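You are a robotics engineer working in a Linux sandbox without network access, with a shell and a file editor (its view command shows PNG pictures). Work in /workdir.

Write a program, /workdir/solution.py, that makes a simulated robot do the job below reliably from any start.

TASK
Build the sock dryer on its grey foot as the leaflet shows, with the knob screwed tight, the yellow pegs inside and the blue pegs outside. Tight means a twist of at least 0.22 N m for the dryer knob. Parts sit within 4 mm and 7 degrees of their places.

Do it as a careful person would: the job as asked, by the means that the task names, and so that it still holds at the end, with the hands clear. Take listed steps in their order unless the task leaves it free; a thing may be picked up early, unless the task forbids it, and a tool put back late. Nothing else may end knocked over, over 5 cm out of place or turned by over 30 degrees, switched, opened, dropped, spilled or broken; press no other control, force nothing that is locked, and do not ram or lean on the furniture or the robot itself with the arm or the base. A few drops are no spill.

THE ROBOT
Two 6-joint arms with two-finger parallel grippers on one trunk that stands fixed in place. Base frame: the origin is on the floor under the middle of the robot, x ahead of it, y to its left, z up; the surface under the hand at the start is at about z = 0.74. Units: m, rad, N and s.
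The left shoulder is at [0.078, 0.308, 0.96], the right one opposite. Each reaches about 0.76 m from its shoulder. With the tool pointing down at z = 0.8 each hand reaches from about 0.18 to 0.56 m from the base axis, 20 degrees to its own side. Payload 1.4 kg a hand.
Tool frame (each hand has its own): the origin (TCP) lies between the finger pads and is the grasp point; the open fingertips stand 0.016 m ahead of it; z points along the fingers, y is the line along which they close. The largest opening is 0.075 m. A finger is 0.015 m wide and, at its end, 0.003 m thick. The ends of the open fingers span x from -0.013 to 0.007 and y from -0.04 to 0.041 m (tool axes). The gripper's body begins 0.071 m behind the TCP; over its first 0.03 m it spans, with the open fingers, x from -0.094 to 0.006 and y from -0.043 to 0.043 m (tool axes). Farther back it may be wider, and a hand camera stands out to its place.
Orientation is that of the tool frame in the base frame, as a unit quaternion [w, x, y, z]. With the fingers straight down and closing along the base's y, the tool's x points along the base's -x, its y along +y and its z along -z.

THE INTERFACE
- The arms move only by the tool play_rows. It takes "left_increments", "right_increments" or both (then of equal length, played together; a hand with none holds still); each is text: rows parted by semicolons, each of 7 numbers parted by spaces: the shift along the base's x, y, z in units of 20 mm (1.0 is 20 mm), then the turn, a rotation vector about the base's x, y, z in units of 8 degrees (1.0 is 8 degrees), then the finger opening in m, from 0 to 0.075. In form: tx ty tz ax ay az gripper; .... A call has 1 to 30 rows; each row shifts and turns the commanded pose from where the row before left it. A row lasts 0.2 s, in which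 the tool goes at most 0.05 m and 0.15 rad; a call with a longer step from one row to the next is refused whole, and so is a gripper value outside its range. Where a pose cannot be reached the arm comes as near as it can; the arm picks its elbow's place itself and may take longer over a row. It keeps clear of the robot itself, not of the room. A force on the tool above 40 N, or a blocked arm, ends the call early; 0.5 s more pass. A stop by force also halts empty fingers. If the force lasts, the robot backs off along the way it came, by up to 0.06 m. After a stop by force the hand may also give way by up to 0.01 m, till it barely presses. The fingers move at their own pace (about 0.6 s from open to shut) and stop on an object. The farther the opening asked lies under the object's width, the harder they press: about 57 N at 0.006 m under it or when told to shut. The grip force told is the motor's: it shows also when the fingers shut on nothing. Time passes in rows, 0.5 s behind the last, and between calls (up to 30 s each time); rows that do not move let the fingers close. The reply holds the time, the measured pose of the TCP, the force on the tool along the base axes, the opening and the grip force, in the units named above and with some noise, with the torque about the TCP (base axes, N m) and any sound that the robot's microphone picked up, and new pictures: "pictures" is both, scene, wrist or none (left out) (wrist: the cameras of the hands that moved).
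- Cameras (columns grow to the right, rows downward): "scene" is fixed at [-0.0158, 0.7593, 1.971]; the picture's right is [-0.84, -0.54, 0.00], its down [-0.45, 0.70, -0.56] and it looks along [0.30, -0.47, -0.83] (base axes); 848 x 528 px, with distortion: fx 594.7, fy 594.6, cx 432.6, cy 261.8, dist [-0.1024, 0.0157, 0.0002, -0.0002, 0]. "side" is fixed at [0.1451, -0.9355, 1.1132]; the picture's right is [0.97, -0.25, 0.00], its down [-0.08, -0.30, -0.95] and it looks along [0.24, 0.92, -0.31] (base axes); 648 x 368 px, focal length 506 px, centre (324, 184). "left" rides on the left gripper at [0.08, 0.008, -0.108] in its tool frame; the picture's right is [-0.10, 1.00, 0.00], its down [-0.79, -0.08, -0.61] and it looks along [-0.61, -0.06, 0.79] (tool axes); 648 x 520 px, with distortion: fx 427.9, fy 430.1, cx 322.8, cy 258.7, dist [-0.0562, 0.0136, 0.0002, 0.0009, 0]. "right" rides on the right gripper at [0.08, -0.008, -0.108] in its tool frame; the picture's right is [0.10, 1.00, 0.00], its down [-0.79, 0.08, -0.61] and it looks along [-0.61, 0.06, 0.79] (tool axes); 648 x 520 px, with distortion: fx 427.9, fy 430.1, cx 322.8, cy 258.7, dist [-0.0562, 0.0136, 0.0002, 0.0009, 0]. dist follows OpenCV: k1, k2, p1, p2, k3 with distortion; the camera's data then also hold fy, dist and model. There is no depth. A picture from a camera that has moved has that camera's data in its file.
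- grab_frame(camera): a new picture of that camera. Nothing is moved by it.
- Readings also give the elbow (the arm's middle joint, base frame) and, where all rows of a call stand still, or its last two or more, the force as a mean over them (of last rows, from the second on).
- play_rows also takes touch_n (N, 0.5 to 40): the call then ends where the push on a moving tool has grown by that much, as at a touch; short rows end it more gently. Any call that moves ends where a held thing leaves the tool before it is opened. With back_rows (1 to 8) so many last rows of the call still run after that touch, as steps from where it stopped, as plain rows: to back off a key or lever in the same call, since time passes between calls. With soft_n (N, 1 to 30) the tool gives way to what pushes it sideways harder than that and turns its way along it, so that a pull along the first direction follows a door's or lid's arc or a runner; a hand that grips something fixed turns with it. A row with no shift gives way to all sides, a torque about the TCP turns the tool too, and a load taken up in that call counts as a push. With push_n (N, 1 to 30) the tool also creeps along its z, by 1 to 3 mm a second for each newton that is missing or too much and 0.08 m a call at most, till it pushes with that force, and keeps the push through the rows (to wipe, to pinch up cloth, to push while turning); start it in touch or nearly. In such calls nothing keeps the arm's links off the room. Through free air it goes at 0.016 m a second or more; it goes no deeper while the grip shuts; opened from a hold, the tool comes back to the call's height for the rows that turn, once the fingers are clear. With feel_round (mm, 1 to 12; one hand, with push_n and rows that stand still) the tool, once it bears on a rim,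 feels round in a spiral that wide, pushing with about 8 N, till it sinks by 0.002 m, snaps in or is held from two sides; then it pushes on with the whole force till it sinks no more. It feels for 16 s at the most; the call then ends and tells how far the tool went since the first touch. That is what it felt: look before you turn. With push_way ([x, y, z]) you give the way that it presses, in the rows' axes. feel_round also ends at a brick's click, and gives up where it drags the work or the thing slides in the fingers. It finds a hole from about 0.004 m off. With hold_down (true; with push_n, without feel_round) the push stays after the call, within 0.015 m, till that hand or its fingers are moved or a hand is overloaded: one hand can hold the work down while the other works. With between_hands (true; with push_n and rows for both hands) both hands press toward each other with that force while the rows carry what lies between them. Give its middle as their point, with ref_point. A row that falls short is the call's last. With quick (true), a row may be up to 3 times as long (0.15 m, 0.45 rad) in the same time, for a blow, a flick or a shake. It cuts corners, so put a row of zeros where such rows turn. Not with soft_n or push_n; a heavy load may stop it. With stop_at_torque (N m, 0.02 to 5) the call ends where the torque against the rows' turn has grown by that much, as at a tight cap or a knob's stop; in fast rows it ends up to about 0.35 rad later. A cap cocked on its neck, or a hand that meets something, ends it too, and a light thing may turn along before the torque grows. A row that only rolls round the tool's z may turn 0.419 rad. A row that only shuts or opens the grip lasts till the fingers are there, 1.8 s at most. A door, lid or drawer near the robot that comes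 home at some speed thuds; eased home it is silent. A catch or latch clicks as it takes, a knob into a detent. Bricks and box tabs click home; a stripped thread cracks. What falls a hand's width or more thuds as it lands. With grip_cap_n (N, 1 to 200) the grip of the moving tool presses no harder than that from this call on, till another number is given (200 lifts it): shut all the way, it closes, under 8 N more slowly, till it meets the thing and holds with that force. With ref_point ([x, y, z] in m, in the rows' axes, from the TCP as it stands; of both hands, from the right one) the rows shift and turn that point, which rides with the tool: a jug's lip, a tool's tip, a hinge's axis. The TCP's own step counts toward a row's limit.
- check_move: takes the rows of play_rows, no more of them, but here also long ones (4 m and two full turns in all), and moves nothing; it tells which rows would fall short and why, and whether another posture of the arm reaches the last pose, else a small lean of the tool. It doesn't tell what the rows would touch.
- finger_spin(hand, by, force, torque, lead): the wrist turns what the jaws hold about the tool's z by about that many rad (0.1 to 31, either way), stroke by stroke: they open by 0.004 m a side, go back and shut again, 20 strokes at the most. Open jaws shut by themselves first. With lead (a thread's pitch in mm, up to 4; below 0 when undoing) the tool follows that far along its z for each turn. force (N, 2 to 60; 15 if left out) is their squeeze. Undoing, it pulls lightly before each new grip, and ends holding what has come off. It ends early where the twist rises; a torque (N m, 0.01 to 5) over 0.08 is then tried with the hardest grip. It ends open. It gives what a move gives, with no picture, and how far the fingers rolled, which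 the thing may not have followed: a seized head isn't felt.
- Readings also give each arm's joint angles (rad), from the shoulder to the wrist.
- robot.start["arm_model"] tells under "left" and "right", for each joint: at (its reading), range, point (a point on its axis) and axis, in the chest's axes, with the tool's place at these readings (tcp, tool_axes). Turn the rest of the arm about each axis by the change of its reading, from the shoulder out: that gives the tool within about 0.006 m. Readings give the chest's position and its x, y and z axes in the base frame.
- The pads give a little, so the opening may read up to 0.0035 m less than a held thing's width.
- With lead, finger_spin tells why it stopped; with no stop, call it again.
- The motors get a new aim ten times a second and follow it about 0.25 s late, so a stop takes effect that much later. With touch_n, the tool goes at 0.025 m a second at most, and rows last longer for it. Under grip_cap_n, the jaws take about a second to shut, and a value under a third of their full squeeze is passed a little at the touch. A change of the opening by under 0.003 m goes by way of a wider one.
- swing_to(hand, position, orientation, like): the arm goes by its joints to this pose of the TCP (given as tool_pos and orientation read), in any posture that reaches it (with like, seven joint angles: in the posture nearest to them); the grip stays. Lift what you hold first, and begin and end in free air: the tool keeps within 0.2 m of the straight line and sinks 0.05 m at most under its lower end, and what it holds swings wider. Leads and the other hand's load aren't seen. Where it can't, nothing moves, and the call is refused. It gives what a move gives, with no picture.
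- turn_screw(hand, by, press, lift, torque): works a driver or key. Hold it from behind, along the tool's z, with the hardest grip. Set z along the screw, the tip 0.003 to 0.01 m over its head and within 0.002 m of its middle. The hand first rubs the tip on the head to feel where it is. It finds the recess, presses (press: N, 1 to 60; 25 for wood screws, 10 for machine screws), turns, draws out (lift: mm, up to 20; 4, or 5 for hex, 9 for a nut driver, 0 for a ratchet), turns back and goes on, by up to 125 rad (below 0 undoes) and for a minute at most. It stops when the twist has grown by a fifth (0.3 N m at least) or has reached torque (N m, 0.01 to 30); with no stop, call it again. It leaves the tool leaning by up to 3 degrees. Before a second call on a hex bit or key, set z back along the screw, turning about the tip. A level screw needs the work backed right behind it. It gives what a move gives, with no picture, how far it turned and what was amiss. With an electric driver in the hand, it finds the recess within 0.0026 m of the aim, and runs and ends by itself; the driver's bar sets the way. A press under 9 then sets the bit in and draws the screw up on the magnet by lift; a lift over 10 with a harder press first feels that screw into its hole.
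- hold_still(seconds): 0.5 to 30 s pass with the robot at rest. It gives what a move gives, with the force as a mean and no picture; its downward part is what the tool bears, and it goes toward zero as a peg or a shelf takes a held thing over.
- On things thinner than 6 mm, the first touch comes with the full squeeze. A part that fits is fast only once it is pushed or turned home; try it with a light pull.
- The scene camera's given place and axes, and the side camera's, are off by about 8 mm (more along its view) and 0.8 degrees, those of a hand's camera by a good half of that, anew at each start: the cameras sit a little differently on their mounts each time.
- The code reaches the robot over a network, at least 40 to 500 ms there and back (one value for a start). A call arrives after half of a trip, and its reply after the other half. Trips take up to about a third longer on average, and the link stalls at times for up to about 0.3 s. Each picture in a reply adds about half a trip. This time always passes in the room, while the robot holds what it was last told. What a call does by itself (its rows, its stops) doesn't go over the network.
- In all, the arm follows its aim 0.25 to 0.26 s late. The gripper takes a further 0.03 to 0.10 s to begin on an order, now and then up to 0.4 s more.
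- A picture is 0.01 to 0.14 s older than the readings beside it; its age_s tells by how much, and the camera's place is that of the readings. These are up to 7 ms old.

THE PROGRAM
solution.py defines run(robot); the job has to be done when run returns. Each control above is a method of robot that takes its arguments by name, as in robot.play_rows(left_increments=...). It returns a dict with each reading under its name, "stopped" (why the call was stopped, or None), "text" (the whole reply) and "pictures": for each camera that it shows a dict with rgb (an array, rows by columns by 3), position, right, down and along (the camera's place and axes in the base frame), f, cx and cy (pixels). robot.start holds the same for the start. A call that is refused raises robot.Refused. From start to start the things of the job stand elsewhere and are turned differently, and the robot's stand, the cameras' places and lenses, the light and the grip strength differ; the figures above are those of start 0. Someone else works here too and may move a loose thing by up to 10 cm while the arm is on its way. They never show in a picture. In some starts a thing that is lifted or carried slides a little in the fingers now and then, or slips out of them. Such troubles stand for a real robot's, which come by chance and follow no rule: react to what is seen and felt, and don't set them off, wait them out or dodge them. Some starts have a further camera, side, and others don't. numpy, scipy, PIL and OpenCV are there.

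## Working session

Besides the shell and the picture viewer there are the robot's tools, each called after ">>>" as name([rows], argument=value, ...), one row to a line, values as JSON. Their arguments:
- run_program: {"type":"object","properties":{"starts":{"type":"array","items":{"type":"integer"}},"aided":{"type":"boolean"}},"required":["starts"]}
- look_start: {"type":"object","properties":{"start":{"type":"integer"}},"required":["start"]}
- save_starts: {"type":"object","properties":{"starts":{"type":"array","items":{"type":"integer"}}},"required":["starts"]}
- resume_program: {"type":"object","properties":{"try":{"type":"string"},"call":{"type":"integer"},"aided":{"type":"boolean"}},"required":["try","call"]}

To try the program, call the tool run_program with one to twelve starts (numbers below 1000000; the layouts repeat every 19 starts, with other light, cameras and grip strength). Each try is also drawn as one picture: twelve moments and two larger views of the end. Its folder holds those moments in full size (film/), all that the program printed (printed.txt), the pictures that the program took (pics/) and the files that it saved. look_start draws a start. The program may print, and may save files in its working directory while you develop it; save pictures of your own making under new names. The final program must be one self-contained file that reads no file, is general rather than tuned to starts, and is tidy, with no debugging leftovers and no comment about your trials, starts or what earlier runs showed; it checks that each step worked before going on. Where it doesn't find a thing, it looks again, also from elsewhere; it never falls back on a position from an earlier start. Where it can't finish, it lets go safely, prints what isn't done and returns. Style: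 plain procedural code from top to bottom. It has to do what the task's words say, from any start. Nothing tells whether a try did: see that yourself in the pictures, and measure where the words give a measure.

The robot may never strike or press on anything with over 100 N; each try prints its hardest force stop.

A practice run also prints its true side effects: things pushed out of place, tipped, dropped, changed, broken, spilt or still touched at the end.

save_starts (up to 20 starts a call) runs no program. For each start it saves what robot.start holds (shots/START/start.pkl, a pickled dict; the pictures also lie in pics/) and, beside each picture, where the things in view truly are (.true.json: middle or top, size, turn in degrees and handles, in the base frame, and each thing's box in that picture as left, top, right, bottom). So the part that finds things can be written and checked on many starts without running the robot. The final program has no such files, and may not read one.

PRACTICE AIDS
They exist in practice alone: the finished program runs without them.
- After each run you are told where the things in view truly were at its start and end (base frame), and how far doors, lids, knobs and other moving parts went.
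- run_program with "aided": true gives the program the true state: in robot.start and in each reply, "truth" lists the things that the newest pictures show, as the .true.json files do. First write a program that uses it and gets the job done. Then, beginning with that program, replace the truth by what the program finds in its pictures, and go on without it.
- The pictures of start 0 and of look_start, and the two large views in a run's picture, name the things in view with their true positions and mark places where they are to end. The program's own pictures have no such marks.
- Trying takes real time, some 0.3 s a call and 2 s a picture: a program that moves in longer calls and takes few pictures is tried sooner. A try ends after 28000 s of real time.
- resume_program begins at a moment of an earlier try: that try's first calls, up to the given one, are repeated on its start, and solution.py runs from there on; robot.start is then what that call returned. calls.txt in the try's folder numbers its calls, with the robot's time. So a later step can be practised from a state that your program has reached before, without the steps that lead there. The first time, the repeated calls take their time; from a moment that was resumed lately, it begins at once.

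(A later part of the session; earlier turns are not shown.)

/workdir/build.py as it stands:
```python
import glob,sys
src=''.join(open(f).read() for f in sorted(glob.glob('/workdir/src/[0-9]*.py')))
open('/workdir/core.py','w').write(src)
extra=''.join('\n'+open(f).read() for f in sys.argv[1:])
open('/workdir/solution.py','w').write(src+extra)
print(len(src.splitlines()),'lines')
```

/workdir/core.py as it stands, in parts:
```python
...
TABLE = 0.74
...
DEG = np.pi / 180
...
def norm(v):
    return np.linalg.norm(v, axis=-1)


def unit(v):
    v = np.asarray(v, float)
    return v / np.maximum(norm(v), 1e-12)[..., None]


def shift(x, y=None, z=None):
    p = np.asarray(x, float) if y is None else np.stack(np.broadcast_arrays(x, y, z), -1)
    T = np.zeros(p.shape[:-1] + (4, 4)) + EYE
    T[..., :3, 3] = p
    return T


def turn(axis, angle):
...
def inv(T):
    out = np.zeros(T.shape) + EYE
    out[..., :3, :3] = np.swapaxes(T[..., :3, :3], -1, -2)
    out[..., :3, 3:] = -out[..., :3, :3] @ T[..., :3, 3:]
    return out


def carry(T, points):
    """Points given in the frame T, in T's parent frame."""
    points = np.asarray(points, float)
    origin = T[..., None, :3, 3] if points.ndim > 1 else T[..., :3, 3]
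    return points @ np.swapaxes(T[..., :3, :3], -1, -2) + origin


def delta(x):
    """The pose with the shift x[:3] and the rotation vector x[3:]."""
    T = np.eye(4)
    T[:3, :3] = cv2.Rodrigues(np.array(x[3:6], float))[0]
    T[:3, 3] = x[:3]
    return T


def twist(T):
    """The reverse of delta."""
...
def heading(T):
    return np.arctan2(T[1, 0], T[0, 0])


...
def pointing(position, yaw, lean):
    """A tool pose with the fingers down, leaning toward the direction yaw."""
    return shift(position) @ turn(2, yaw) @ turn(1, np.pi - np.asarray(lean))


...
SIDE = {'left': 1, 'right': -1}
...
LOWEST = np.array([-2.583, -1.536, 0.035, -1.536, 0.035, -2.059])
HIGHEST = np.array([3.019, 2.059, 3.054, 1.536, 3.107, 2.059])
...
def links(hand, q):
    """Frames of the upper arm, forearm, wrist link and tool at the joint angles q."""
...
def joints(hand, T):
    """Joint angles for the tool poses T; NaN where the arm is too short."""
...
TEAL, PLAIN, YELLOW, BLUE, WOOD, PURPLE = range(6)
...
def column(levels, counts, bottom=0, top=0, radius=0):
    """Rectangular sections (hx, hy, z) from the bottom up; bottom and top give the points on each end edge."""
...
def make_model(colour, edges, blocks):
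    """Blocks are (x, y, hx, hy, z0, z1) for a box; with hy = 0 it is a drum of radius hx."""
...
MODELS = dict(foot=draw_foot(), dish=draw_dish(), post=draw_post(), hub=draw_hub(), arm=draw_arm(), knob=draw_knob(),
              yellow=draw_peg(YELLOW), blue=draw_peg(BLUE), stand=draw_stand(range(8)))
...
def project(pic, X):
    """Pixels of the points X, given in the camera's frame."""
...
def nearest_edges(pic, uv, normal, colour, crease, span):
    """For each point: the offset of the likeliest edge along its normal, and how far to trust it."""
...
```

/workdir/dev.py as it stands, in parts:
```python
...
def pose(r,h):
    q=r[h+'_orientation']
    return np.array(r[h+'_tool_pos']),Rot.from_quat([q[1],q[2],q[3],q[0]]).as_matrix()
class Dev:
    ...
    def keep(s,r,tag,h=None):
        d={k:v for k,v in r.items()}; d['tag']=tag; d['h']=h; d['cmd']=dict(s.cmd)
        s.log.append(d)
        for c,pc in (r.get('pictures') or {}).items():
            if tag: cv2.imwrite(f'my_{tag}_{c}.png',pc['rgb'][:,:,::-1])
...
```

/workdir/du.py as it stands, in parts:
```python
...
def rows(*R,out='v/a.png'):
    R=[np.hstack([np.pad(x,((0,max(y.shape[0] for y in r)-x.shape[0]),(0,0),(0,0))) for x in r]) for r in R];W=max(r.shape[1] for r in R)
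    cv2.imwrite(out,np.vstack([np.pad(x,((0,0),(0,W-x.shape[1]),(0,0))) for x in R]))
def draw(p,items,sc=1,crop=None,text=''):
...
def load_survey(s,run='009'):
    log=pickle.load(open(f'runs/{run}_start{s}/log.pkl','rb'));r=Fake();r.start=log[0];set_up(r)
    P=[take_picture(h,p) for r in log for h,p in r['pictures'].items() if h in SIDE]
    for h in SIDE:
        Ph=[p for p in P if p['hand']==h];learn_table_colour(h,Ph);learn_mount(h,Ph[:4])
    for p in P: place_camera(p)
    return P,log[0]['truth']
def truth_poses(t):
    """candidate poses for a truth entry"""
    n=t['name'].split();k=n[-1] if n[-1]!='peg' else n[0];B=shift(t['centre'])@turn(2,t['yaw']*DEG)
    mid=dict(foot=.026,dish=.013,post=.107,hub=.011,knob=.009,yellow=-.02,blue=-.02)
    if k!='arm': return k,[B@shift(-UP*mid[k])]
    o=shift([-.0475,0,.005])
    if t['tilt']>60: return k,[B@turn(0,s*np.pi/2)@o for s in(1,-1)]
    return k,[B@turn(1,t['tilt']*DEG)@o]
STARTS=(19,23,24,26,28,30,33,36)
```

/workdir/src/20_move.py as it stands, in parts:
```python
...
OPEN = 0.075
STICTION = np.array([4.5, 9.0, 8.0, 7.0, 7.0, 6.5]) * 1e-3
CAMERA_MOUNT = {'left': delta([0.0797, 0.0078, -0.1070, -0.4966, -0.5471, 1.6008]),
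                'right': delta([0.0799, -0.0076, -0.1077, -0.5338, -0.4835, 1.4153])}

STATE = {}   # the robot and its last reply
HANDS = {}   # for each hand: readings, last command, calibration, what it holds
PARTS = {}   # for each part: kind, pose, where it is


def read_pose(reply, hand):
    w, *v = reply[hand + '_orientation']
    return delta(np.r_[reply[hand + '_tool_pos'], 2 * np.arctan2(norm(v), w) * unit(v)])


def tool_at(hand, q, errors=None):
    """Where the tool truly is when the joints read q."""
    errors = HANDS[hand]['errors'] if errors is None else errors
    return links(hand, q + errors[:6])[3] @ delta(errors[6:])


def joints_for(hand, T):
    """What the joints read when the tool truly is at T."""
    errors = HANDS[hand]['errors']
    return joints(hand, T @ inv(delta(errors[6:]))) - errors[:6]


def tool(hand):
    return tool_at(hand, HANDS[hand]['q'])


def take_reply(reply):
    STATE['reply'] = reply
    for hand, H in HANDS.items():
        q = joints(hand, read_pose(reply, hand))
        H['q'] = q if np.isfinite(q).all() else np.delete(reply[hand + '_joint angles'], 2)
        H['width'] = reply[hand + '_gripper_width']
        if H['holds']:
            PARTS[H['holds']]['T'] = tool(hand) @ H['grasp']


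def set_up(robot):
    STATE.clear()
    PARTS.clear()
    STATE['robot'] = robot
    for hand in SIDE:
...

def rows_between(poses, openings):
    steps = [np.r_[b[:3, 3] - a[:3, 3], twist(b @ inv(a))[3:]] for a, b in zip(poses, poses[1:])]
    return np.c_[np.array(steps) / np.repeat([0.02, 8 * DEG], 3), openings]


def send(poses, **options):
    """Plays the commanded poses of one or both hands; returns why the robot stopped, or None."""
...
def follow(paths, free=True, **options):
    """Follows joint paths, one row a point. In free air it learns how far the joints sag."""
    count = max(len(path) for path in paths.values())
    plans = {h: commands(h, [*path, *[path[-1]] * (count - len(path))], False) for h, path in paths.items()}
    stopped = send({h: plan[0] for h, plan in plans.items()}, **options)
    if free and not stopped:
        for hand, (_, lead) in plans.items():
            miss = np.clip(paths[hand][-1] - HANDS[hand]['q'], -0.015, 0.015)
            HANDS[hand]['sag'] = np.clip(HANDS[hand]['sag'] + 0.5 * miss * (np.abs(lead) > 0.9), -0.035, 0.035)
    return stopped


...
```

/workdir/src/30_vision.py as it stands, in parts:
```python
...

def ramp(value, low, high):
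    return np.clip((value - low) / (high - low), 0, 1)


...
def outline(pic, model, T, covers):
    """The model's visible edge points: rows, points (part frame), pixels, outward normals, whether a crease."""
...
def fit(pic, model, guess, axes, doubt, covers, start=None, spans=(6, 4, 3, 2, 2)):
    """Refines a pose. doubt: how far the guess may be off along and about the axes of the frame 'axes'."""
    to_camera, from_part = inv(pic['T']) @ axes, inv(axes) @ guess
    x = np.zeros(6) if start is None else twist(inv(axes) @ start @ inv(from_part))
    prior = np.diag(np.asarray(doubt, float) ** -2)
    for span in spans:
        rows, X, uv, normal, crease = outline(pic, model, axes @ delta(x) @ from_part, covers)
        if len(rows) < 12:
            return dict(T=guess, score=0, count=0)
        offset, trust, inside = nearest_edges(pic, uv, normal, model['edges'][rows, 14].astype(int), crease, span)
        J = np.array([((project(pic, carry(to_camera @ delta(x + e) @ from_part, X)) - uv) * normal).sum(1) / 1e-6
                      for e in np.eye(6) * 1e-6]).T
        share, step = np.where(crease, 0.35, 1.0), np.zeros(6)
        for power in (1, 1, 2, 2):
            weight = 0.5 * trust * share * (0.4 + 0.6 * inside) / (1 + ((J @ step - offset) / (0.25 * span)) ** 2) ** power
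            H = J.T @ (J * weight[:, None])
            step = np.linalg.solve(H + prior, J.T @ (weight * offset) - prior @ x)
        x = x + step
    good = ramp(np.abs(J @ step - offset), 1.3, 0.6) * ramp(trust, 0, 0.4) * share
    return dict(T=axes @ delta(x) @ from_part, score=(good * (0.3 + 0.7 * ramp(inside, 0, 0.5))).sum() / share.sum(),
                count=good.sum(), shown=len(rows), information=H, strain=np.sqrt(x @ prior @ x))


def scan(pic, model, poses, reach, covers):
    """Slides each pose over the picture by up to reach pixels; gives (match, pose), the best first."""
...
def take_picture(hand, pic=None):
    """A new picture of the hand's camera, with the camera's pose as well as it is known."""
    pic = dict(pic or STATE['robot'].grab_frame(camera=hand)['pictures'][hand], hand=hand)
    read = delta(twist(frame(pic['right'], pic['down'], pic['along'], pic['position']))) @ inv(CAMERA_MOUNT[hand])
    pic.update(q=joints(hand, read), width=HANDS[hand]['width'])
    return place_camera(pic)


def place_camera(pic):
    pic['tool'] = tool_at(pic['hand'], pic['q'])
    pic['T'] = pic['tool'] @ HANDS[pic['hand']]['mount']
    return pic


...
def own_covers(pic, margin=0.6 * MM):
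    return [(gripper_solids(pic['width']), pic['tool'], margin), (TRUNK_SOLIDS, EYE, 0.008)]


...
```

View /workdir/start0/pics/000_scene.png

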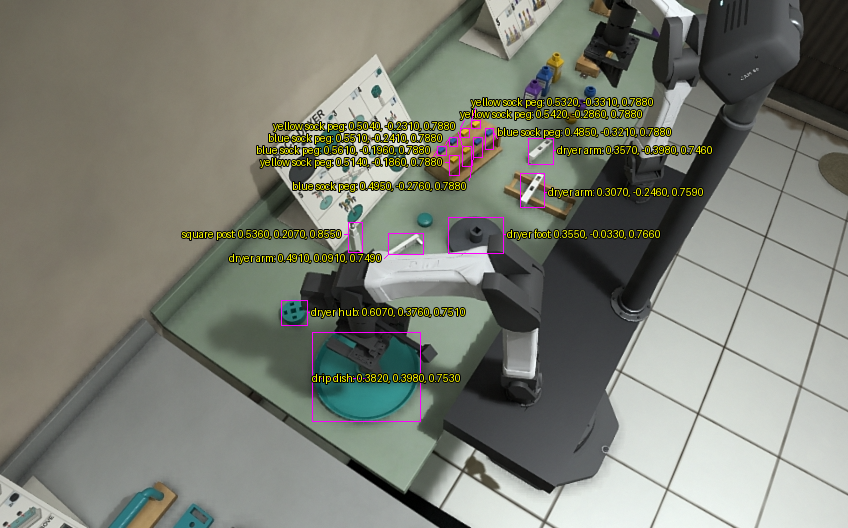

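```bash
cd /workdir; ls shots/0 shots/0/pics; cat shots/0/pics/*scene.true.json | head -c 5000; ls runs runs/009_start19
```

```text
shots/0:
pics
start.pkl

shots/0/pics:
000_left.json
000_left.png
000_left.true.json
000_right.json
000_right.png
000_right.true.json
000_scene.json
000_scene.png
000_scene.true.json
000_side.json
000_side.png
000_side.true.json
{"time_s": 0.0, "things": [{"name": "dryer foot", "centre": [0.355, -0.033, 0.766], "size": [0.14, 0.14, 0.052], "yaw": 170.0, "tilt": 0, "foot_top_z": [0.74, 0.792], "box": [448, 217, 503, 253]}, {"name": "drip dish", "centre": [0.382, 0.398, 0.753], "size": [0.237, 0.237, 0.026], "yaw": -97.0, "tilt": 0, "foot_top_z": [0.74, 0.766], "box": [312, 332, 420, 421]}, {"name": "square post", "centre": [0.536, 0.207, 0.855], "size": [0.016, 0.016, 0.214], "yaw": -96.0, "tilt": 0, "foot_top_z": [0.748, 0.962], "box": [348, 222, 362, 252]}, {"name": "dryer hub", "centre": [0.607, 0.376, 0.751], "size": [0.056, 0.056, 0.022], "yaw": 139.0, "tilt": 0, "foot_top_z": [0.74, 0.762], "box": [281, 300, 307, 325]}, {"name": "dryer arm", "centre": [0.357, -0.398, 0.746], "size": [0.109, 0.018, 0.03], "yaw": -96.0, "tilt": 11, "foot_top_z": [0.72, 0.771], "box": [528, 138, 553, 164]}, {"name": "yellow sock peg", "centre": [0.514, -0.186, 0.788], "size": [0.022, 0.014, 0.064], "yaw": -102.0, "tilt": 0, "foot_top_z": [0.756, 0.82], "box": [449, 155, 459, 175]}, {"name": "blue sock peg", "centre": [0.561, -0.196, 0.788], "size": [0.022, 0.014, 0.064], "yaw": -102.0, "tilt": 0, "foot_top_z": [0.756, 0.82], "box": [437, 146, 446, 155]}, {"name": "dryer arm", "centre": [0.491, 0.091, 0.749], "size": [0.109, 0.018, 0.03], "yaw": 71.0, "tilt": 90, "foot_top_z": [0.74, 0.758], "box": [388, 233, 423, 254]}, {"name": "yellow sock peg", "centre":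 [0.504, -0.231, 0.788], "size": [0.022, 0.014, 0.064], "yaw": -102.0, "tilt": 0, "foot_top_z": [0.756, 0.82], "box": [462, 146, 471, 166]}, {"name": "blue sock peg", "centre": [0.551, -0.241, 0.788], "size": [0.022, 0.014, 0.064], "yaw": -102.0, "tilt": 0, "foot_top_z": [0.756, 0.82], "box": [449, 137, 457, 146]}, {"name": "dryer arm", "centre": [0.307, -0.246, 0.759], "size": [0.109, 0.018, 0.03], "yaw": -89.0, "tilt": 0, "foot_top_z": [0.744, 0.774], "box": [520, 173, 544, 207]}, {"name": "yellow sock peg", "centre": [0.542, -0.286, 0.788], "size": [0.022, 0.014, 0.064], "yaw": -102.0, "tilt": 0, "foot_top_z": [0.756, 0.82], "box": [460, 128, 469, 137]}, {"name": "blue sock peg", "centre": [0.495, -0.276, 0.788], "size": [0.022, 0.014, 0.064], "yaw": -102.0, "tilt": 0, "foot_top_z": [0.756, 0.82], "box": [473, 137, 482, 157]}, {"name": "dryer arm", "centre": [0.373, 0.107, 0.749], "size": [0.109, 0.018, 0.03], "yaw": 69.0, "tilt": 90, "foot_top_z": [0.74, 0.758]}, {"name": "yellow sock peg", "centre": [0.532, -0.331, 0.788], "size": [0.022, 0.014, 0.064], "yaw": -102.0, "tilt": 0, "foot_top_z": [0.756, 0.82], "box": [471, 120, 480, 128]}, {"name": "blue sock peg", "centre": [0.485, -0.321, 0.788], "size": [0.022, 0.014, 0.064], "yaw": -102.0, "tilt": 0, "foot_top_z": [0.756, 0.82], "box": [485, 128, 493, 149]}]}runs:
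002_start2
003_start2
004_start2
005_start2
006_start2
007_start2
008_start0
008_start1
008_start2
008_start3
009_start19
009_start23
009_start24
009_start26
009_start28
009_start30
009_start33
009_start36
010_start33
010_start36

runs/009_start19:
calls.txt
film
film.png
log.pkl
pics
printed.txt
solution.py
```

```bash
cd /workdir; python build.py; cat > t7.py <<'E'
from du import *
P,truth=load_survey(19)
L=[draw(p,[],.55) for p in P if p['hand']=='left'];R=[draw(p,[],.55) for p in P if p['hand']=='right']
rows(L[:4],L[4:],R[:4],R[4:])
E
python t7.py; cat runs/009_start19/calls.txt | head -20 | cut -c1-200
```

```text
704 lines
1 3.3 s play_rows
2 3.5 s grab_frame
3 3.9 s grab_frame
4 5.1 s play_rows
5 6.2 s play_rows
6 7.4 s play_rows
7 8.5 s play_rows
8 9.6 s play_rows
9 10.8 s play_rows
10 11.9 s play_rows
11 13.1 s play_rows
12 14.2 s play_rows
13 15.3 s play_rows
14 16.5 s play_rows
15 17.6 s play_rows
16 20.6 s play_rows
17 20.8 s grab_frame
18 21.1 s grab_frame
19 22.4 s play_rows
20 23.6 s play_rows
```

View /workdir/v/a.png

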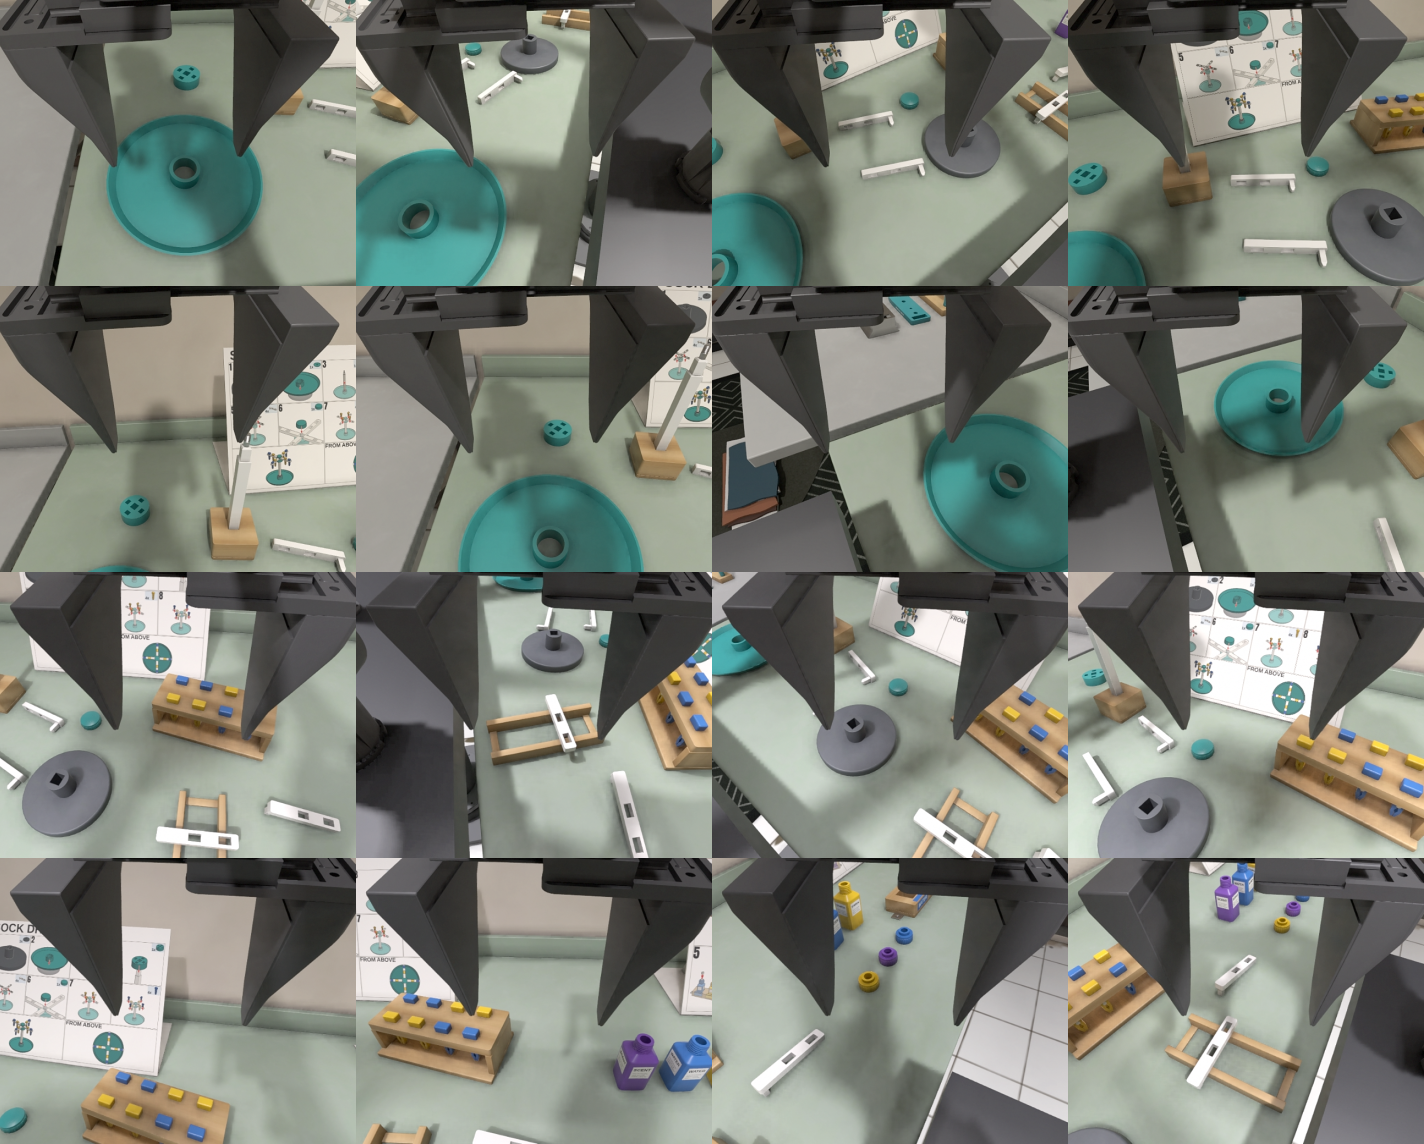

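```bash
cd /workdir; python - <<'E'
import re
s=open('src/20_move.py').read()
a=s.index('STATE = {}');b=s.index('def rows_between')
s=s[:a]+'''STATE = {}   # the robot and its last reply
HANDS = {}   # for each hand: readings, last command, calibration, what it holds
PARTS = {}   # for each thing on the table: kind, pose, what it rests on


def read_pose(reply, hand):
    w, *v = reply[hand + '_orientation']
    return delta(np.r_[reply[hand + '_tool_pos'], 2 * np.arctan2(norm(v), w) * unit(v)])


def tool_at(hand, q, errors=None):
    """Where the tool truly is when the joints read q. ERROR_SIZES lists the terms."""
    e = HANDS[hand]['errors'] if errors is None else errors
    q = q + e[:6] + e[6:12] * (q - MID_POSTURE)
    T, turned = links(hand, np.array([q, q + e[12:18]]))[3]
    base = delta(e[24:30])
    T[..., :3, :3] = base[:3, :3] @ turned[..., :3, :3]
    T[..., :3, 3] += base[:3, 3]
    return T @ delta(e[18:24])


def joints_for(hand, T, rounds=3):
    """What the joints read when the tool truly is at T."""
    read = T @ inv(tool(hand)) @ links(hand, HANDS[hand]['q'])[3]
    for _ in range(rounds - 1):
        read = read @ inv(tool_at(hand, joints(hand, read))) @ T
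    return joints(hand, read)


def tool(hand):
    return tool_at(hand, HANDS[hand]['q'])


def take_reading(hand, read):
    """The first joint has play: the arm follows its motor only once that is taken up."""
    H = HANDS[hand]
    H['motors'] = read
    H['q'] = np.r_[np.clip(H['turned_at'], read[0] - PLAY, read[0] + PLAY), read[1:]]
    H['turned_at'] = H['q'][0]
    if H['holds']:
        PARTS[H['holds']]['T'] = tool(hand) @ H['grasp']


def take_reply(reply):
    STATE['reply'] = reply
    for hand, H in HANDS.items():
        read = joints(hand, read_pose(reply, hand))
        take_reading(hand, read if np.isfinite(read).all() else np.delete(reply[hand + '_joint angles'], 2))
        H['width'] = reply[hand + '_gripper_width']


def set_up(robot):
    PARTS.clear()
    STATE.clear()
    STATE.update(robot=robot, sightings=[], random=np.random.default_rng(1))
    for hand in SIDE:
        HANDS[hand] = dict(sent=read_pose(robot.start, hand), sag=np.array([1, -2.5, -2.5, 0, 1, 1]) * 1e-3,
                           turned_at=robot.start[hand + '_joint angles'][0], errors=np.zeros(len(ERROR_SIZES)),
                           mount=CAMERA_MOUNT[hand], opening=OPEN, holds=None)
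    take_reply(robot.start)


def commands(hand, path, idle):
    """Poses to command so that the sticky joints follow the path, and each joint's last direction."""
    H = HANDS[hand]
    lead = np.zeros(6) if idle else (joints(hand, H['sent']) - H['q'] - H['sag']) / STICTION
    lead = np.clip(np.nan_to_num(lead), -1, 1)
    aims = []
    for before, q in zip([H['q'], *path], path):
        lead = np.clip(lead + (q - before) / 1e-3, -1, 1)
        aims.append(q + H['sag'] + STICTION * lead)
    return links(hand, np.clip(aims, LOWEST + 0.005, HIGHEST - 0.005))[3], lead


'''+s[b:]
s=s.replace('''STICTION = np.array([4.5, 9.0, 8.0, 7.0, 7.0, 6.5]) * 1e-3
''','''PLAY = 0.0032
STICTION = np.array([4.5e-3 + PLAY, 9e-3, 8e-3, 7e-3, 7e-3, 6.5e-3])
MID_POSTURE = np.array([0.3, 0.3, 1.7, 1.1, 1.57, 0])
# joint zeros, joint gains, joint terms that only turn the tool, tool shift and turn, base shift and turn
ERROR_SIZES = np.repeat([0.015, 0.012, 0.02, 0.002, 0.02, 0.002, 0.01], [6, 6, 6, 3, 3, 3, 3])
''')
s=s.replace('''    stopped = send({h: plan[0] for h, plan in plans.items()}, **options)
''','''    for hand, path in paths.items():
        swing = np.r_[HANDS[hand]['q'][0], np.array(path)[:, 0]]
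        far = np.nonzero(np.abs(swing - swing[-1]) > 2 * PLAY)[0]
        HANDS[hand]['turned_at'] = swing[far[-1] if len(far) else 0]
    stopped = send({h: plan[0] for h, plan in plans.items()}, **options)
''')
open('src/20_move.py','w').write(s)
E
python - <<'E'
import json,glob
seen=set()
for f in sorted(glob.glob('/workdir/shots/*/pics/*.true.json')):
    for t in json.load(open(f))['things']:
        if t['name'] not in seen: seen.add(t['name']);print(t['name'],t['size'],t['foot_top_z'],[k for k in t if k not in('name','centre','size','yaw','tilt','foot_top_z','box')])
E
ls runs/005_start2 runs/007_start2 | tr '\n' ' '; sed -n 1,40p util.py | cut -c1-220; cat dev.py | cut -c1-200 | head -60
```

```text
dryer foot [0.14, 0.14, 0.052] [0.74, 0.792] []
drip dish [0.237, 0.237, 0.026] [0.74, 0.766] []
square post [0.016, 0.016, 0.214] [0.748, 0.962] []
dryer hub [0.056, 0.056, 0.022] [0.74, 0.762] []
dryer arm [0.109, 0.018, 0.03] [0.72, 0.771] []
yellow sock peg [0.022, 0.014, 0.064] [0.756, 0.82] []
blue sock peg [0.022, 0.014, 0.064] [0.756, 0.82] []
runs/005_start2: calls.txt film film.png log.pkl my_dish0_left.png my_dish1_left.png my_dish2_left.png my_dish3_left.png my_foot0_left.png my_foot2_left.png my_foot3_left.png my_foot4_left.png my_hub0_left.png my_hub1_left.png my_hub2_left.png my_hub3_left.png my_knob0_left.png my_knob1_left.png my_knob2_left.png my_pegs0_right.png my_pegs1_right.png my_pegs2_right.png my_pegs3_right.png my_postb0_left.png my_postb1_left.png my_postt0_left.png my_postt1_left.png my_postt2_left.png my_postu0_left.png my_rack0_right.png my_rack1_right.png my_rack2_right.png my_rack3_right.png my_side0_right.png my_side1_right.png my_side2_right.png my_side3_right.png my_side4_right.png pics printed.txt solution.py  runs/007_start2: calls.txt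 film film.png log.pkl my_f1_left.png my_g1_right.png my_g2_right.png my_g3_right.png my_p1_left.png my_p2_left.png my_p3_left.png my_pb1_right.png my_pb2_right.png pics printed.txt solution.py from models import *
import pickle
np.set_printoptions(precision=2,suppress=True,linewidth=200)
def crop(im,c,r,s):
    im=(255*(im/255.)**0.7).astype(np.uint8);im=np.pad(im,((200,200),(200,200),(0,0)))
    x,y=int(c[0])+200,int(c[1])+200
    return cv2.resize(im[y-r[1]:y+r[1],x-r[0]:x+r[0]][::-1,::-1,::-1],None,fx=s,fy=s,interpolation=cv2.INTER_CUBIC)
def rows(*R,out='v/a.png'):
    R=[np.hstack([np.pad(x,((0,max(y.shape[0] for y in r)-x.shape[0]),(0,0),(0,0))) for x in r]) for r in R];W=max(r.shape[1] for r in R)
    cv2.imwrite(out,np.vstack([np.pad(x,((0,0),(0,W-x.shape[1]),(0,0))) for x in R]))
import os
if os.path.exists('v/a.png'): os.remove('v/a.png')
from kin import *
import pickle, cv2
np.set_printoptions(precision=2,suppress=True,linewidth=200)
def pose(r,h):
    q=r[h+'_orientation']
    return np.array(r[h+'_tool_pos']),Rot.from_quat([q[1],q[2],q[3],q[0]]).as_matrix()
class Dev:
    def __init__(s,robot):
        s.robot=robot; s.r=robot.start; s.cmd={h:pose(robot.start,h) for h in SIDE}; s.g={h:0.075 for h in SIDE}; s.log=[]
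    def go(s,h,p,R,g=None,pic='none',step=0.03,wait=2,tag='',quiet=False,**kw):
        if g is not None: s.g[h]=g
        g=s.g[h]
        p=np.array(p,float)
        if margin(h,p,R)<0: print('UNREACHABLE',tag,p); return None
        p0,R0=s.cmd[h]
        d=p-p0; w=rotvec(R@R0.T)
        n=min(30-wait,int(max(np.linalg.norm(d)/step,np.linalg.norm(w)/0.12))+1)
        row=' '.join('%.5f'%v for v in [*(d/n/0.02),*(w/n/np.radians(8)),g])
        r=s.robot.play_rows(**{h+'_increments':';'.join([row]*n+['0 0 0 0 0 0 %f'%g]*wait)},pictures=pic,**kw)
        s.cmd[h]=(p,R); s.r=r
        pp,RR=pose(r,h)
        if not quiet: print(tag,h,'err',(pp-p)*1000,np.degrees(rotvec(RR@R.T)),'F',r.get(h+'_mean force',r[h+'_ft_force']),'w',r[h+'_gripper_width'],r['stopped'])
        if r['stopped']: s.cmd[h]=(pp,RR)
        s.keep(r,tag,h)
        return r
    def keep(s,r,tag,h=None):
        d={k:v for k,v in r.items()}; d['tag']=tag; d['h']=h; d['cmd']=dict(s.cmd)
        s.log.append(d)
        for c,pc in (r.get('pictures') or {}).items():
            if tag: cv2.imwrite(f'my_{tag}_{c}.png',pc['rgb'][:,:,::-1])
    def save(s): pickle.dump(s.log,open('log.pkl','wb'))
def campose(h,cam,yaw,look):
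    """tool pose with camera at cam, tool pitch 'look'"""
    R=ori(yaw,look); return np.array(cam)-R@[0.08,0.008*SIDE[h],-0.108],R
def lookat(h,t,d,yaw,pitch,up=0.0,roll=0):
    R=ori(yaw,pitch,roll); c=np.array([0.08,0.008*SIDE[h],-0.108]); al=np.array([-0.61,-0.06*SIDE[h],0.79]); dn=np.array([-0.79,-0.08*SIDE[h],-0.61])
    v=al-up*dn; v/=np.linalg.norm(v)
    return np.array(t)-R@(c+d*v),R
def exact(D,h,p,R,n=3,**kw):
    p=np.array(p,float);c=p.copy();Rc=R
    D.go(h,c,Rc,quiet=True,**kw)
    for i in range(n):
        pp,RR=pose(D.r,h)
        if np.linalg.norm(pp-p)<0.001: break
        c=c+(p-pp);Rc=R@RR.T@Rc
        D.go(h,c,Rc,quiet=True)
```

```bash
cd /workdir; python - <<'E'
s=open('src/20_move.py').read()
s=s.replace('''        far = np.nonzero(np.abs(swing - swing[-1]) > 2 * PLAY)[0]
        HANDS[hand]['turned_at'] = swing[far[-1] if len(far) else 0]
''','''        moving = np.nonzero(np.abs(np.diff(swing)) > 1e-6)[0]
        turns = np.nonzero(np.diff(np.sign(np.diff(swing)[moving])))[0]
        HANDS[hand]['turned_at'] = swing[moving[turns[-1] + 1] if len(turns) else 0]
''')
open('src/20_move.py','w').write(s)
s=open('src/30_vision.py').read()
s=s.replace('''    return dict(T=axes @ delta(x) @ from_part, score=(good * (0.3 + 0.7 * ramp(inside, 0, 0.5))).sum() / share.sum(),
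                count=good.sum(), shown=len(rows), information=H, strain=np.sqrt(x @ prior @ x))''','''    unbiased = x + np.linalg.solve(H + VAGUE, J.T @ (weight * (offset - J @ step)))
    return dict(T=axes @ delta(x) @ from_part, score=(good * (0.3 + 0.7 * ramp(inside, 0, 0.5))).sum() / share.sum(),
                count=good.sum(), shown=len(rows), strain=np.sqrt(x @ prior @ x), axes=axes, spread=np.linalg.inv(H + prior),
                unbiased=axes @ delta(unbiased) @ from_part, information=H + VAGUE)''')
s=s.replace('''def ramp(value''','''VAGUE = np.diag(np.repeat([0.05, 0.5], 3) ** -2)


def ramp(value''',1)
s=s.replace('''    pic.update(q=joints(hand, read), width=HANDS[hand]['width'])
''','''    take_reading(hand, joints(hand, read))
    pic.update(q=HANDS[hand]['q'], width=HANDS[hand]['width'])
''')
open('src/30_vision.py','w').write(s)
open('src/35_calibrate.py','w').write('''

# ---------------------------------------------------------------- calibrating the arms on things at rest
# Each thing at rest has a mark. All sightings of all marks give the arms' errors and the marks' poses together.

ON_TABLE = np.array([0.05, 0.05, 0.0003, 0.003, 0.003, 0.5])
SIGHTING_NOISE = np.diag(np.repeat([0.0005, 0.003], 3) ** 2)


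def middle_of(part):
    return carry(part['T'], part['model']['middle'])


def error_about(point, T, reference):
    """Shift and turn (base axes, about the point) that take the reference pose to T."""
    return twist(shift(-point) @ T @ inv(reference) @ shift(point))


def set_pose(name, T):
    """Moves a thing together with all that rests on it."""
    change = T @ inv(PARTS[name]['T'])
    PARTS[name]['T'] = T
    for other, part in PARTS.items():
        if part['on'] == name:
            set_pose(other, change @ part['T'])


def new_mark(name, doubt=ON_TABLE):
    part = PARTS[name]
    part['mark'] = dict(T=part['T'], first=part['T'], middle=middle_of(part), doubt=doubt)


def sensitivity(hand, q, point):
    """How a point that rides with the tool shifts and turns with each of the arm's errors."""
    errors, T = HANDS[hand]['errors'], tool_at(hand, q)
    return np.array([error_about(point, tool_at(hand, q, errors + e), T) for e in np.diag(ERROR_SIZES) * 1e-3]).T / 1e-3


def add_sighting(pic, mark, found):
    STATE['sightings'].append(dict(
        hand=pic['hand'], q=pic['q'], seen=inv(pic['tool']) @ found['unbiased'], mark=mark,
        weight=np.linalg.inv(np.linalg.inv(found['information']) + SIGHTING_NOISE),
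        slope=sensitivity(pic['hand'], pic['q'], mark['middle'])))


def error_prior(hand):
    """Errors count in units of their usual size; together they leave the TCP near its reading."""
    if 'prior' not in HANDS[hand]:
        places = [(0.3, 0.3, 0.8), (0.5, 0.3, 0.8), (0.35, 0.05, 0.8), (0.3, 0.1, 1.0), (0.3, 0.4, 0.95)]
        postures = [joints(hand, pointing(np.multiply(p, [1, SIDE[hand], 1]), 0, 0.1)) for p in places]
        slopes = np.vstack([sensitivity(hand, q, tool_at(hand, q)[:3, 3])[:3] for q in postures]) / 0.007
        HANDS[hand]['prior'] = np.eye(len(ERROR_SIZES)) + slopes.T @ slopes
    return HANDS[hand]['prior']


def calibrate(rounds=2):
    """Robust least squares over all sightings."""
    marks = list({id(s['mark']): s['mark'] for s in STATE['sightings']}.values())
    n = len(ERROR_SIZES)
    columns = {'left': np.arange(n), 'right': np.arange(n, 2 * n)}
    columns.update({id(mark): 2 * n + 6 * k + np.arange(6) for k, mark in enumerate(marks)})
    for _ in range(rounds):
        H, g = np.zeros((2 * n + 6 * len(marks),) * 2), np.zeros(2 * n + 6 * len(marks))
        terms = [(columns[h], np.eye(n), error_prior(h), HANDS[h]['errors'] / ERROR_SIZES) for h in SIDE]
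        terms += [(columns[id(m)], np.eye(6), np.diag(m['doubt'] ** -2), error_about(m['middle'], m['T'], m['first']))
                  for m in marks]
        for hand in SIDE:
            own = [s for s in STATE['sightings'] if s['hand'] == hand]
            for s, T in zip(own, tool_at(hand, np.reshape([s['q'] for s in own], (-1, 6)))):
                miss = error_about(s['mark']['middle'], T @ s['seen'], s['mark']['T'])
                s['miss'] = np.sqrt(miss @ s['weight'] @ miss)
                terms.append((np.r_[columns[hand], columns[id(s['mark'])]], np.c_[s['slope'], -np.eye(6)],
                              s['weight'] / (1 + (s['miss'] / 4) ** 2), miss))
        for at, J, weight, miss in terms:
            H[np.ix_(at, at)] += J.T @ weight @ J
            g[at] -= J.T @ weight @ miss
        step = np.linalg.solve(H, g)
        for hand in SIDE:
            HANDS[hand]['errors'] = HANDS[hand]['errors'] + step[columns[hand]] * ERROR_SIZES
        for m in marks:
            m['T'] = shift(m['middle']) @ delta(step[columns[id(m)]]) @ shift(-m['middle']) @ m['T']
    for name, part in PARTS.items():
        if part['mark']:
            set_pose(name, part['mark']['T'])
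    for hand, H in HANDS.items():
        take_reading(hand, H['motors'])
''')
s=open('du.py').read()
s=s.replace('''    P=[take_picture(h,p) for r in log for h,p in r['pictures'].items() if h in SIDE]
''','''    P=[take_picture(h,p) for r in log for h,p in r['pictures'].items() if h in SIDE]
    STATE['log']=log
''')
open('du.py','w').write(s)
E
python build.py; cat > t8.py <<'E'
from du import *
def calibrated(s,verbose=False):
    P,truth=load_survey(s)
    pegs=np.array([t['centre'] for t in truth if 'peg' in t['name']]);y=[t['yaw'] for t in truth if 'peg' in t['name']][0]
    things=[truth_poses(t) for t in truth if 'peg' not in t['name']]+[('stand',[shift([*pegs.mean(0)[:2],.808])@turn(2,y*DEG)])]
    for ti,(k,Ts) in enumerate(things):
        m=MODELS[k];res=[]
        for T in Ts:
            F=[]
            for p in P:
                cov=own_covers(p)
                if len(outline(p,m,T,cov)[0])<.6*len(outline(dict(p,rgb=np.zeros((2000,2000)),cx=1000,cy=1000),m,T,[])[0]) or norm(T[:3,3]-p['T'][:3,3])>.6: continue
                c=scan(p,m,[T],45,cov)
                if not c: continue
                f=fit(p,m,T,shift(carry(T,m['middle'])),[.03,.03,.02,.06,.06,.08],cov,c[0][1],spans=(10,8,6,4,3,2,2))
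                if f['score']>.65 and f['count']>40: F.append((p,f))
            res.append((sum(f['score'] for p,f in F),T,F))
        _,T,F=max(res,key=lambda r:r[0]);name=k+str(ti)*(k=='arm')
        PARTS[name]=dict(kind=k,model=m,T=T,on=None,truth=T);new_mark(name)
        if k!='post':
            for p,f in F: add_sighting(p,PARTS[name]['mark'],f)
    t0=time.time();calibrate(12);t1=time.time()
    for p in P: place_camera(p)
    if verbose: print(s,len(STATE['sightings']),'miss',np.percentile([x['miss'] for x in STATE['sightings']],[50,90]),'%.2fs'%(t1-t0),np.array([(middle_of(p)-carry(p['truth'],p['model']['middle']))[:2]*1000 for p in PARTS.values()]).round(1).tolist())
    return P
if __name__=='__main__':
    D={}
    for s in STARTS:
        P=calibrated(s,True);D[s]=(P,{k:dict(v) for k,v in HANDS.items()},{k:dict(v) for k,v in PARTS.items()})
    pickle.dump(D,open('t8.pkl','wb'))
E
python t8.py
```

```text
821 lines
19 39 miss [0.99 1.72] 0.13s [[-0.8, -0.6], [-3.1, 1.5], [0.0, 0.0], [-1.1, 2.3], [0.6, -0.9], [-1.1, 0.1], [0.2, -1.2], [-1.6, 0.3], [-0.0, 0.3]]
23 30 miss [1.5  2.29] 0.11s [[4.5, -0.2], [3.2, 2.3], [0.0, 0.0], [6.3, 2.9], [6.3, -3.0], [4.6, -2.8], [5.5, -2.8], [5.2, -2.2], [6.5, -1.4]]
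24 27 miss [0.86 2.29] 0.11s [[-3.4, -0.5], [-3.3, 1.9], [0.0, 0.0], [-0.8, 1.3], [1.1, -19.5], [-3.8, -0.8], [-3.5, -0.2], [-4.0, 0.4], [-3.0, -0.4]]
26 21 miss [1.19 2.27] 0.11s [[-2.6, -0.1], [-2.0, 3.1], [0.0, 0.0], [3.7, -0.8], [6.2, -0.8], [-2.2, -2.2], [-3.1, -1.6], [-4.3, -2.9], [-4.8, -2.2]]
28 25 miss [0.88 1.99] 0.11s [[-4.5, -1.1], [-6.1, 2.5], [0.0, 0.0], [-4.7, 1.8], [-1.6, -1.2], [-1.1, -3.3], [-1.4, -3.1], [-2.5, -2.3], [-1.4, -2.0]]
30 24 miss [1.38 2.2 ] 0.10s [[6.0, 1.3], [4.3, 2.9], [0.0, 0.0], [3.7, 3.8], [2.0, 3.4], [-0.0, -0.7], [1.9, 0.2], [3.8, 0.0], [2.2, -1.7]]
33 30 miss [1.01 1.89] 0.11s [[6.5, -0.7], [8.6, 0.4], [0.0, 0.0], [10.4, 0.2], [4.4, -0.6], [3.3, -0.6], [6.3, -1.9], [3.4, -3.3], [3.3, -1.9]]
36 23 miss [1.03 2.12] 0.11s [[-0.6, -0.2], [-4.7, 3.8], [0.0, 0.0], [-2.6, 3.7], [5.5, -1.9], [3.7, -21.2], [6.7, -0.0], [4.6, -0.2], [4.2, 0.0]]
```

```bash
cd /workdir; cat > t9.py <<'E'
from du import *
def im(f,s=1.0,box=None):
    a=cv2.imread(f)[::-1,::-1];a=(255*(a/255.)**.75).astype(np.uint8)
    if box: a=a[box[1]:box[3],box[0]:box[2]]
    return cv2.resize(a,None,fx=s,fy=s,interpolation=cv2.INTER_CUBIC if s>1 else cv2.INTER_AREA)
r='runs/005_start2/my_';g='runs/007_start2/my_'
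rows([im(r+'knob0_left.png',.7),im(r+'knob2_left.png',.7),im(r+'rack1_right.png',.7)],[im(r+'postb0_left.png',.7),im(g+'g3_right.png',.7),im(r+'pegs2_right.png',.7)])
E
python t9.py
```

```text
(no output)
```

View /workdir/v/a.png

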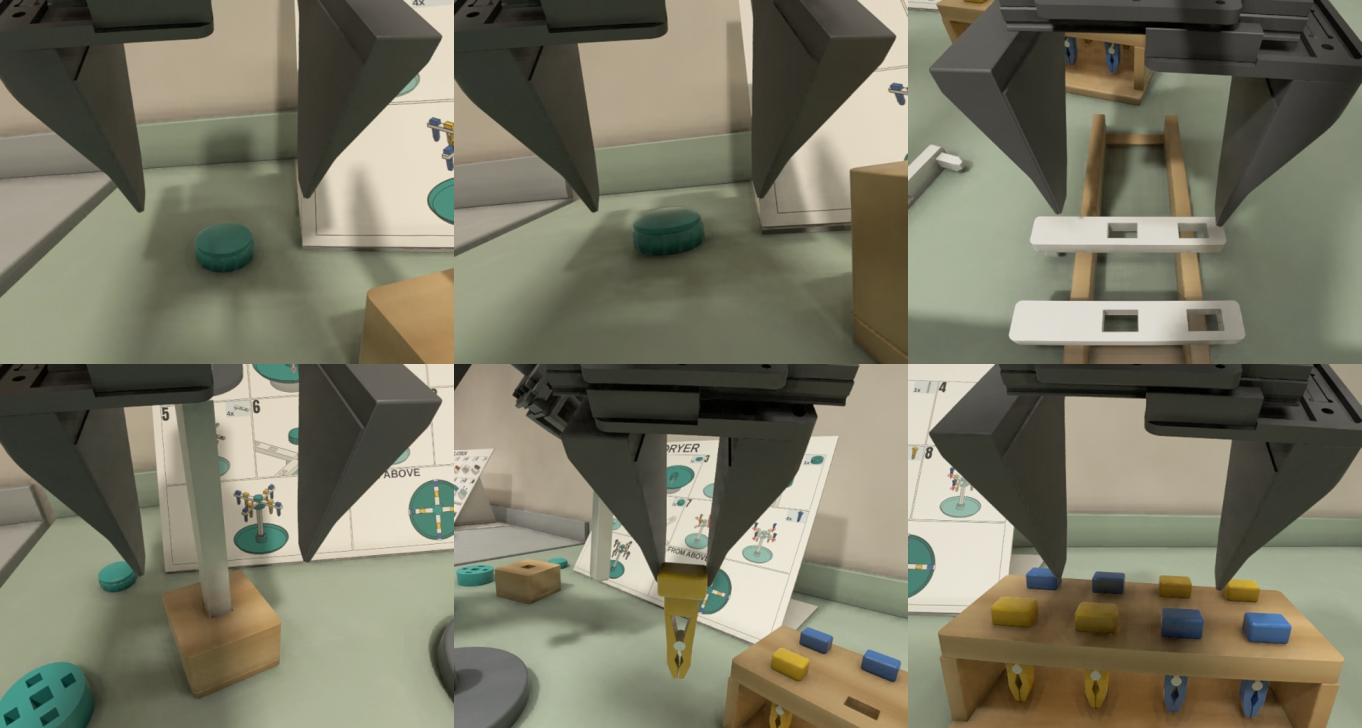

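```bash
cd /workdir; cat >> du.py <<'E'
def restore(D):
    P,H,A=D;HANDS.update(H);PARTS.clear();PARTS.update(A);return P
def fitdims(fn,par,free,views,spans=(8,6,4,3,3,2,2,2),sd=3.):
    """views: list of dict(pic,T,doubt,cov); each view has own pose with prior about T"""
    par=dict(par);p0=dict(par)
    for v in views: v['x']=np.zeros(6)
    for span in spans:
        m=fn(**par);ms=[fn(**dict(par,**{k:par[k]+1e-3})) for k in free];H=np.eye(len(free))/sd**2;g=-np.array([par[k]-p0[k] for k in free])/sd**2;keep=[];res=[]
        for v in views:
            A=v.get('axes',shift(carry(v['T'],m['middle'])));pose=lambda x:A@delta(x)@inv(A)@v['T'];p=v['pic'];T=pose(v['x']);v['fit']=T
            r,X,uv,nn,cr=outline(p,m,T,v['cov'])
            if len(r)<12: continue
            off,tr,ins=nearest_edges(p,uv,nn,m['edges'][r,14].astype(int),cr,span);w=.5*tr*np.where(cr,.35,1)*(.4+.6*ins)/(1+(off/(.35*span))**2);res+=list(np.abs(off))
            Jp=np.array([((project(p,carry(inv(p['T'])@pose(v['x']+e),X))-uv)*nn).sum(1)/1e-6 for e in np.eye(6)*1e-6]).T;Jd=np.zeros((len(r),len(free)))
            for j,mj in enumerate(ms):
                r2,X2,uv2,_,_=outline(p,mj,T,v['cov']);_,a,b=np.intersect1d(r,r2,return_indices=True);Jd[a,j]=np.clip(((uv2[b]-uv[a])*nn[a]).sum(1)/1e-3,-9,9)
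            pr=np.diag(np.array(v['doubt'])**-2.);Hp=np.linalg.inv(Jp.T@(Jp*w[:,None])+pr);gp=Jp.T@(w*off)-pr@v['x'];B=Jp.T@(Jd*w[:,None])
            H+=Jd.T@(Jd*w[:,None])-B.T@Hp@B;g+=Jd.T@(w*off)-B.T@Hp@gp;keep.append((v,Hp,gp,B))
        d=np.linalg.solve(H,g)
        for j,k in enumerate(free): par[k]+=d[j]
        for v,Hp,gp,B in keep: v['x']=v['x']+Hp@(gp-B@d)
    print({k:round(float(v),2) for k,v in par.items()},'sd',np.sqrt(np.diag(np.linalg.inv(H))),'res %.2f'%np.median(res),len(keep))
    return par
E
cat > t10.py <<'E'
from du import *
D=pickle.load(open('t8.pkl','rb'))
def box(x,y,hx,hy,z0,z1,n,m=2):
    e=column([(hx,hy,z0),(hx,hy,z1)],(m,),n,n);e[:,:2]+=(x,y);return e
def boxes(col,B,n): return make_model(col,[box(*b,k) for b,k in zip(B,n)],B)
def rack(s=28,w=4,L=82,h=24,c=66,cw=5,ch=10): return boxes(WOOD,[(k*s,0,w,L,0,h) for k in(1,-1)]+[(0,k*c,s-w,cw,0,ch) for k in (1,-1)],(16,16,4,4))
def block(a=26,h=45): return make_model(WOOD,[box(0,0,a,a,0,h,8,6)],[(0,0,a,a,0,h)])
def stand(hx=104,hy=42,t=8,bx=104,by=50,bt=6):
    m=boxes(WOOD,[(0,0,hx,hy,-t,0),(0,0,bx,by,-68,-68+bt)],(14,14));return m
def views(m,seed,minshow=.5,reach=12,maxd=.55):
    V=[]
    for s in STARTS:
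        P=restore(D[s]);Ts=seed()
        for p in P:
            cov=own_covers(p)+[(q['model']['solids'],q['T'],.002) for n,q in PARTS.items() if q['kind'] in('arm','post','foot')]
            if not Ts or len(outline(p,m,Ts[len(Ts)//2],cov)[0])<minshow*len(outline(dict(p,rgb=np.zeros((2000,2000)),cx=1000,cy=1000),m,Ts[0],[])[0]) or norm(Ts[0][:3,3]-p['T'][:3,3])>maxd: continue
            c=scan(p,m,Ts,reach,cov)
            if c and c[0][0]>.3:
                T=c[0][1];e=p['T'][:3,3];o=T[:3,3];T=shift((o-e)*((Ts[0][2,3]-o[2])/(o-e)[2]))@T
                V.append(dict(pic=p,T=T,cov=cov,doubt=[.01,.01,.001,.005,.005,.1],s=s))
    return V
def flat(T,z=TABLE): return shift([*T[:2,3],z])@turn(2,heading(T))
def rackseed():
    A=[p for p in PARTS.values() if p['kind']=='arm' and p['T'][2,2]>.995]
    return [flat(A[0]['T']@shift([.0475,y,0])) for y in np.arange(-.06,.061,.012)] if A else []
out=[]
for fn,par,seed in ((rack,dict(s=28,w=4,L=82,h=24,c=66,cw=5,ch=10),rackseed),(block,dict(a=26,h=45),lambda:[flat(PARTS['post']['T'])]),(stand,dict(hx=104,hy=42,t=8,bx=104,by=50,bt=6),lambda:[PARTS['stand']['T']])):
    V=views(fn(),seed,reach=25 if fn is block else 10);par=fitdims(fn,par,list(par),V,spans=(10,8,8,6,6,4,3,3,2,2),sd=6)
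    V.sort(key=lambda v:norm(v['T'][:3,3]-v['pic']['T'][:3,3]))
    out.append([draw(v['pic'],[(fn(**par),v['fit'],v['cov'])],1.3,(170,130)) for v in V[:4]])
rows(*out)
E
python t10.py
```

```text
{'s': 30.09, 'w': 4.92, 'L': 83.15, 'h': 22.95, 'c': 74.58, 'cw': 4.06, 'ch': 9.31} sd [0.06 0.06 0.15 0.25 0.22 0.19 0.57] res 0.20 20
{'a': 26.53, 'h': 44.45} sd [0.15 0.24] res 0.50 35
{'hx': 104.87, 'hy': 41.99, 't': 13.65, 'bx': 105.08, 'by': 52.98, 'bt': 7.65} sd [0.1  0.08 0.18 0.12 0.11 0.21] res 0.23 43
```

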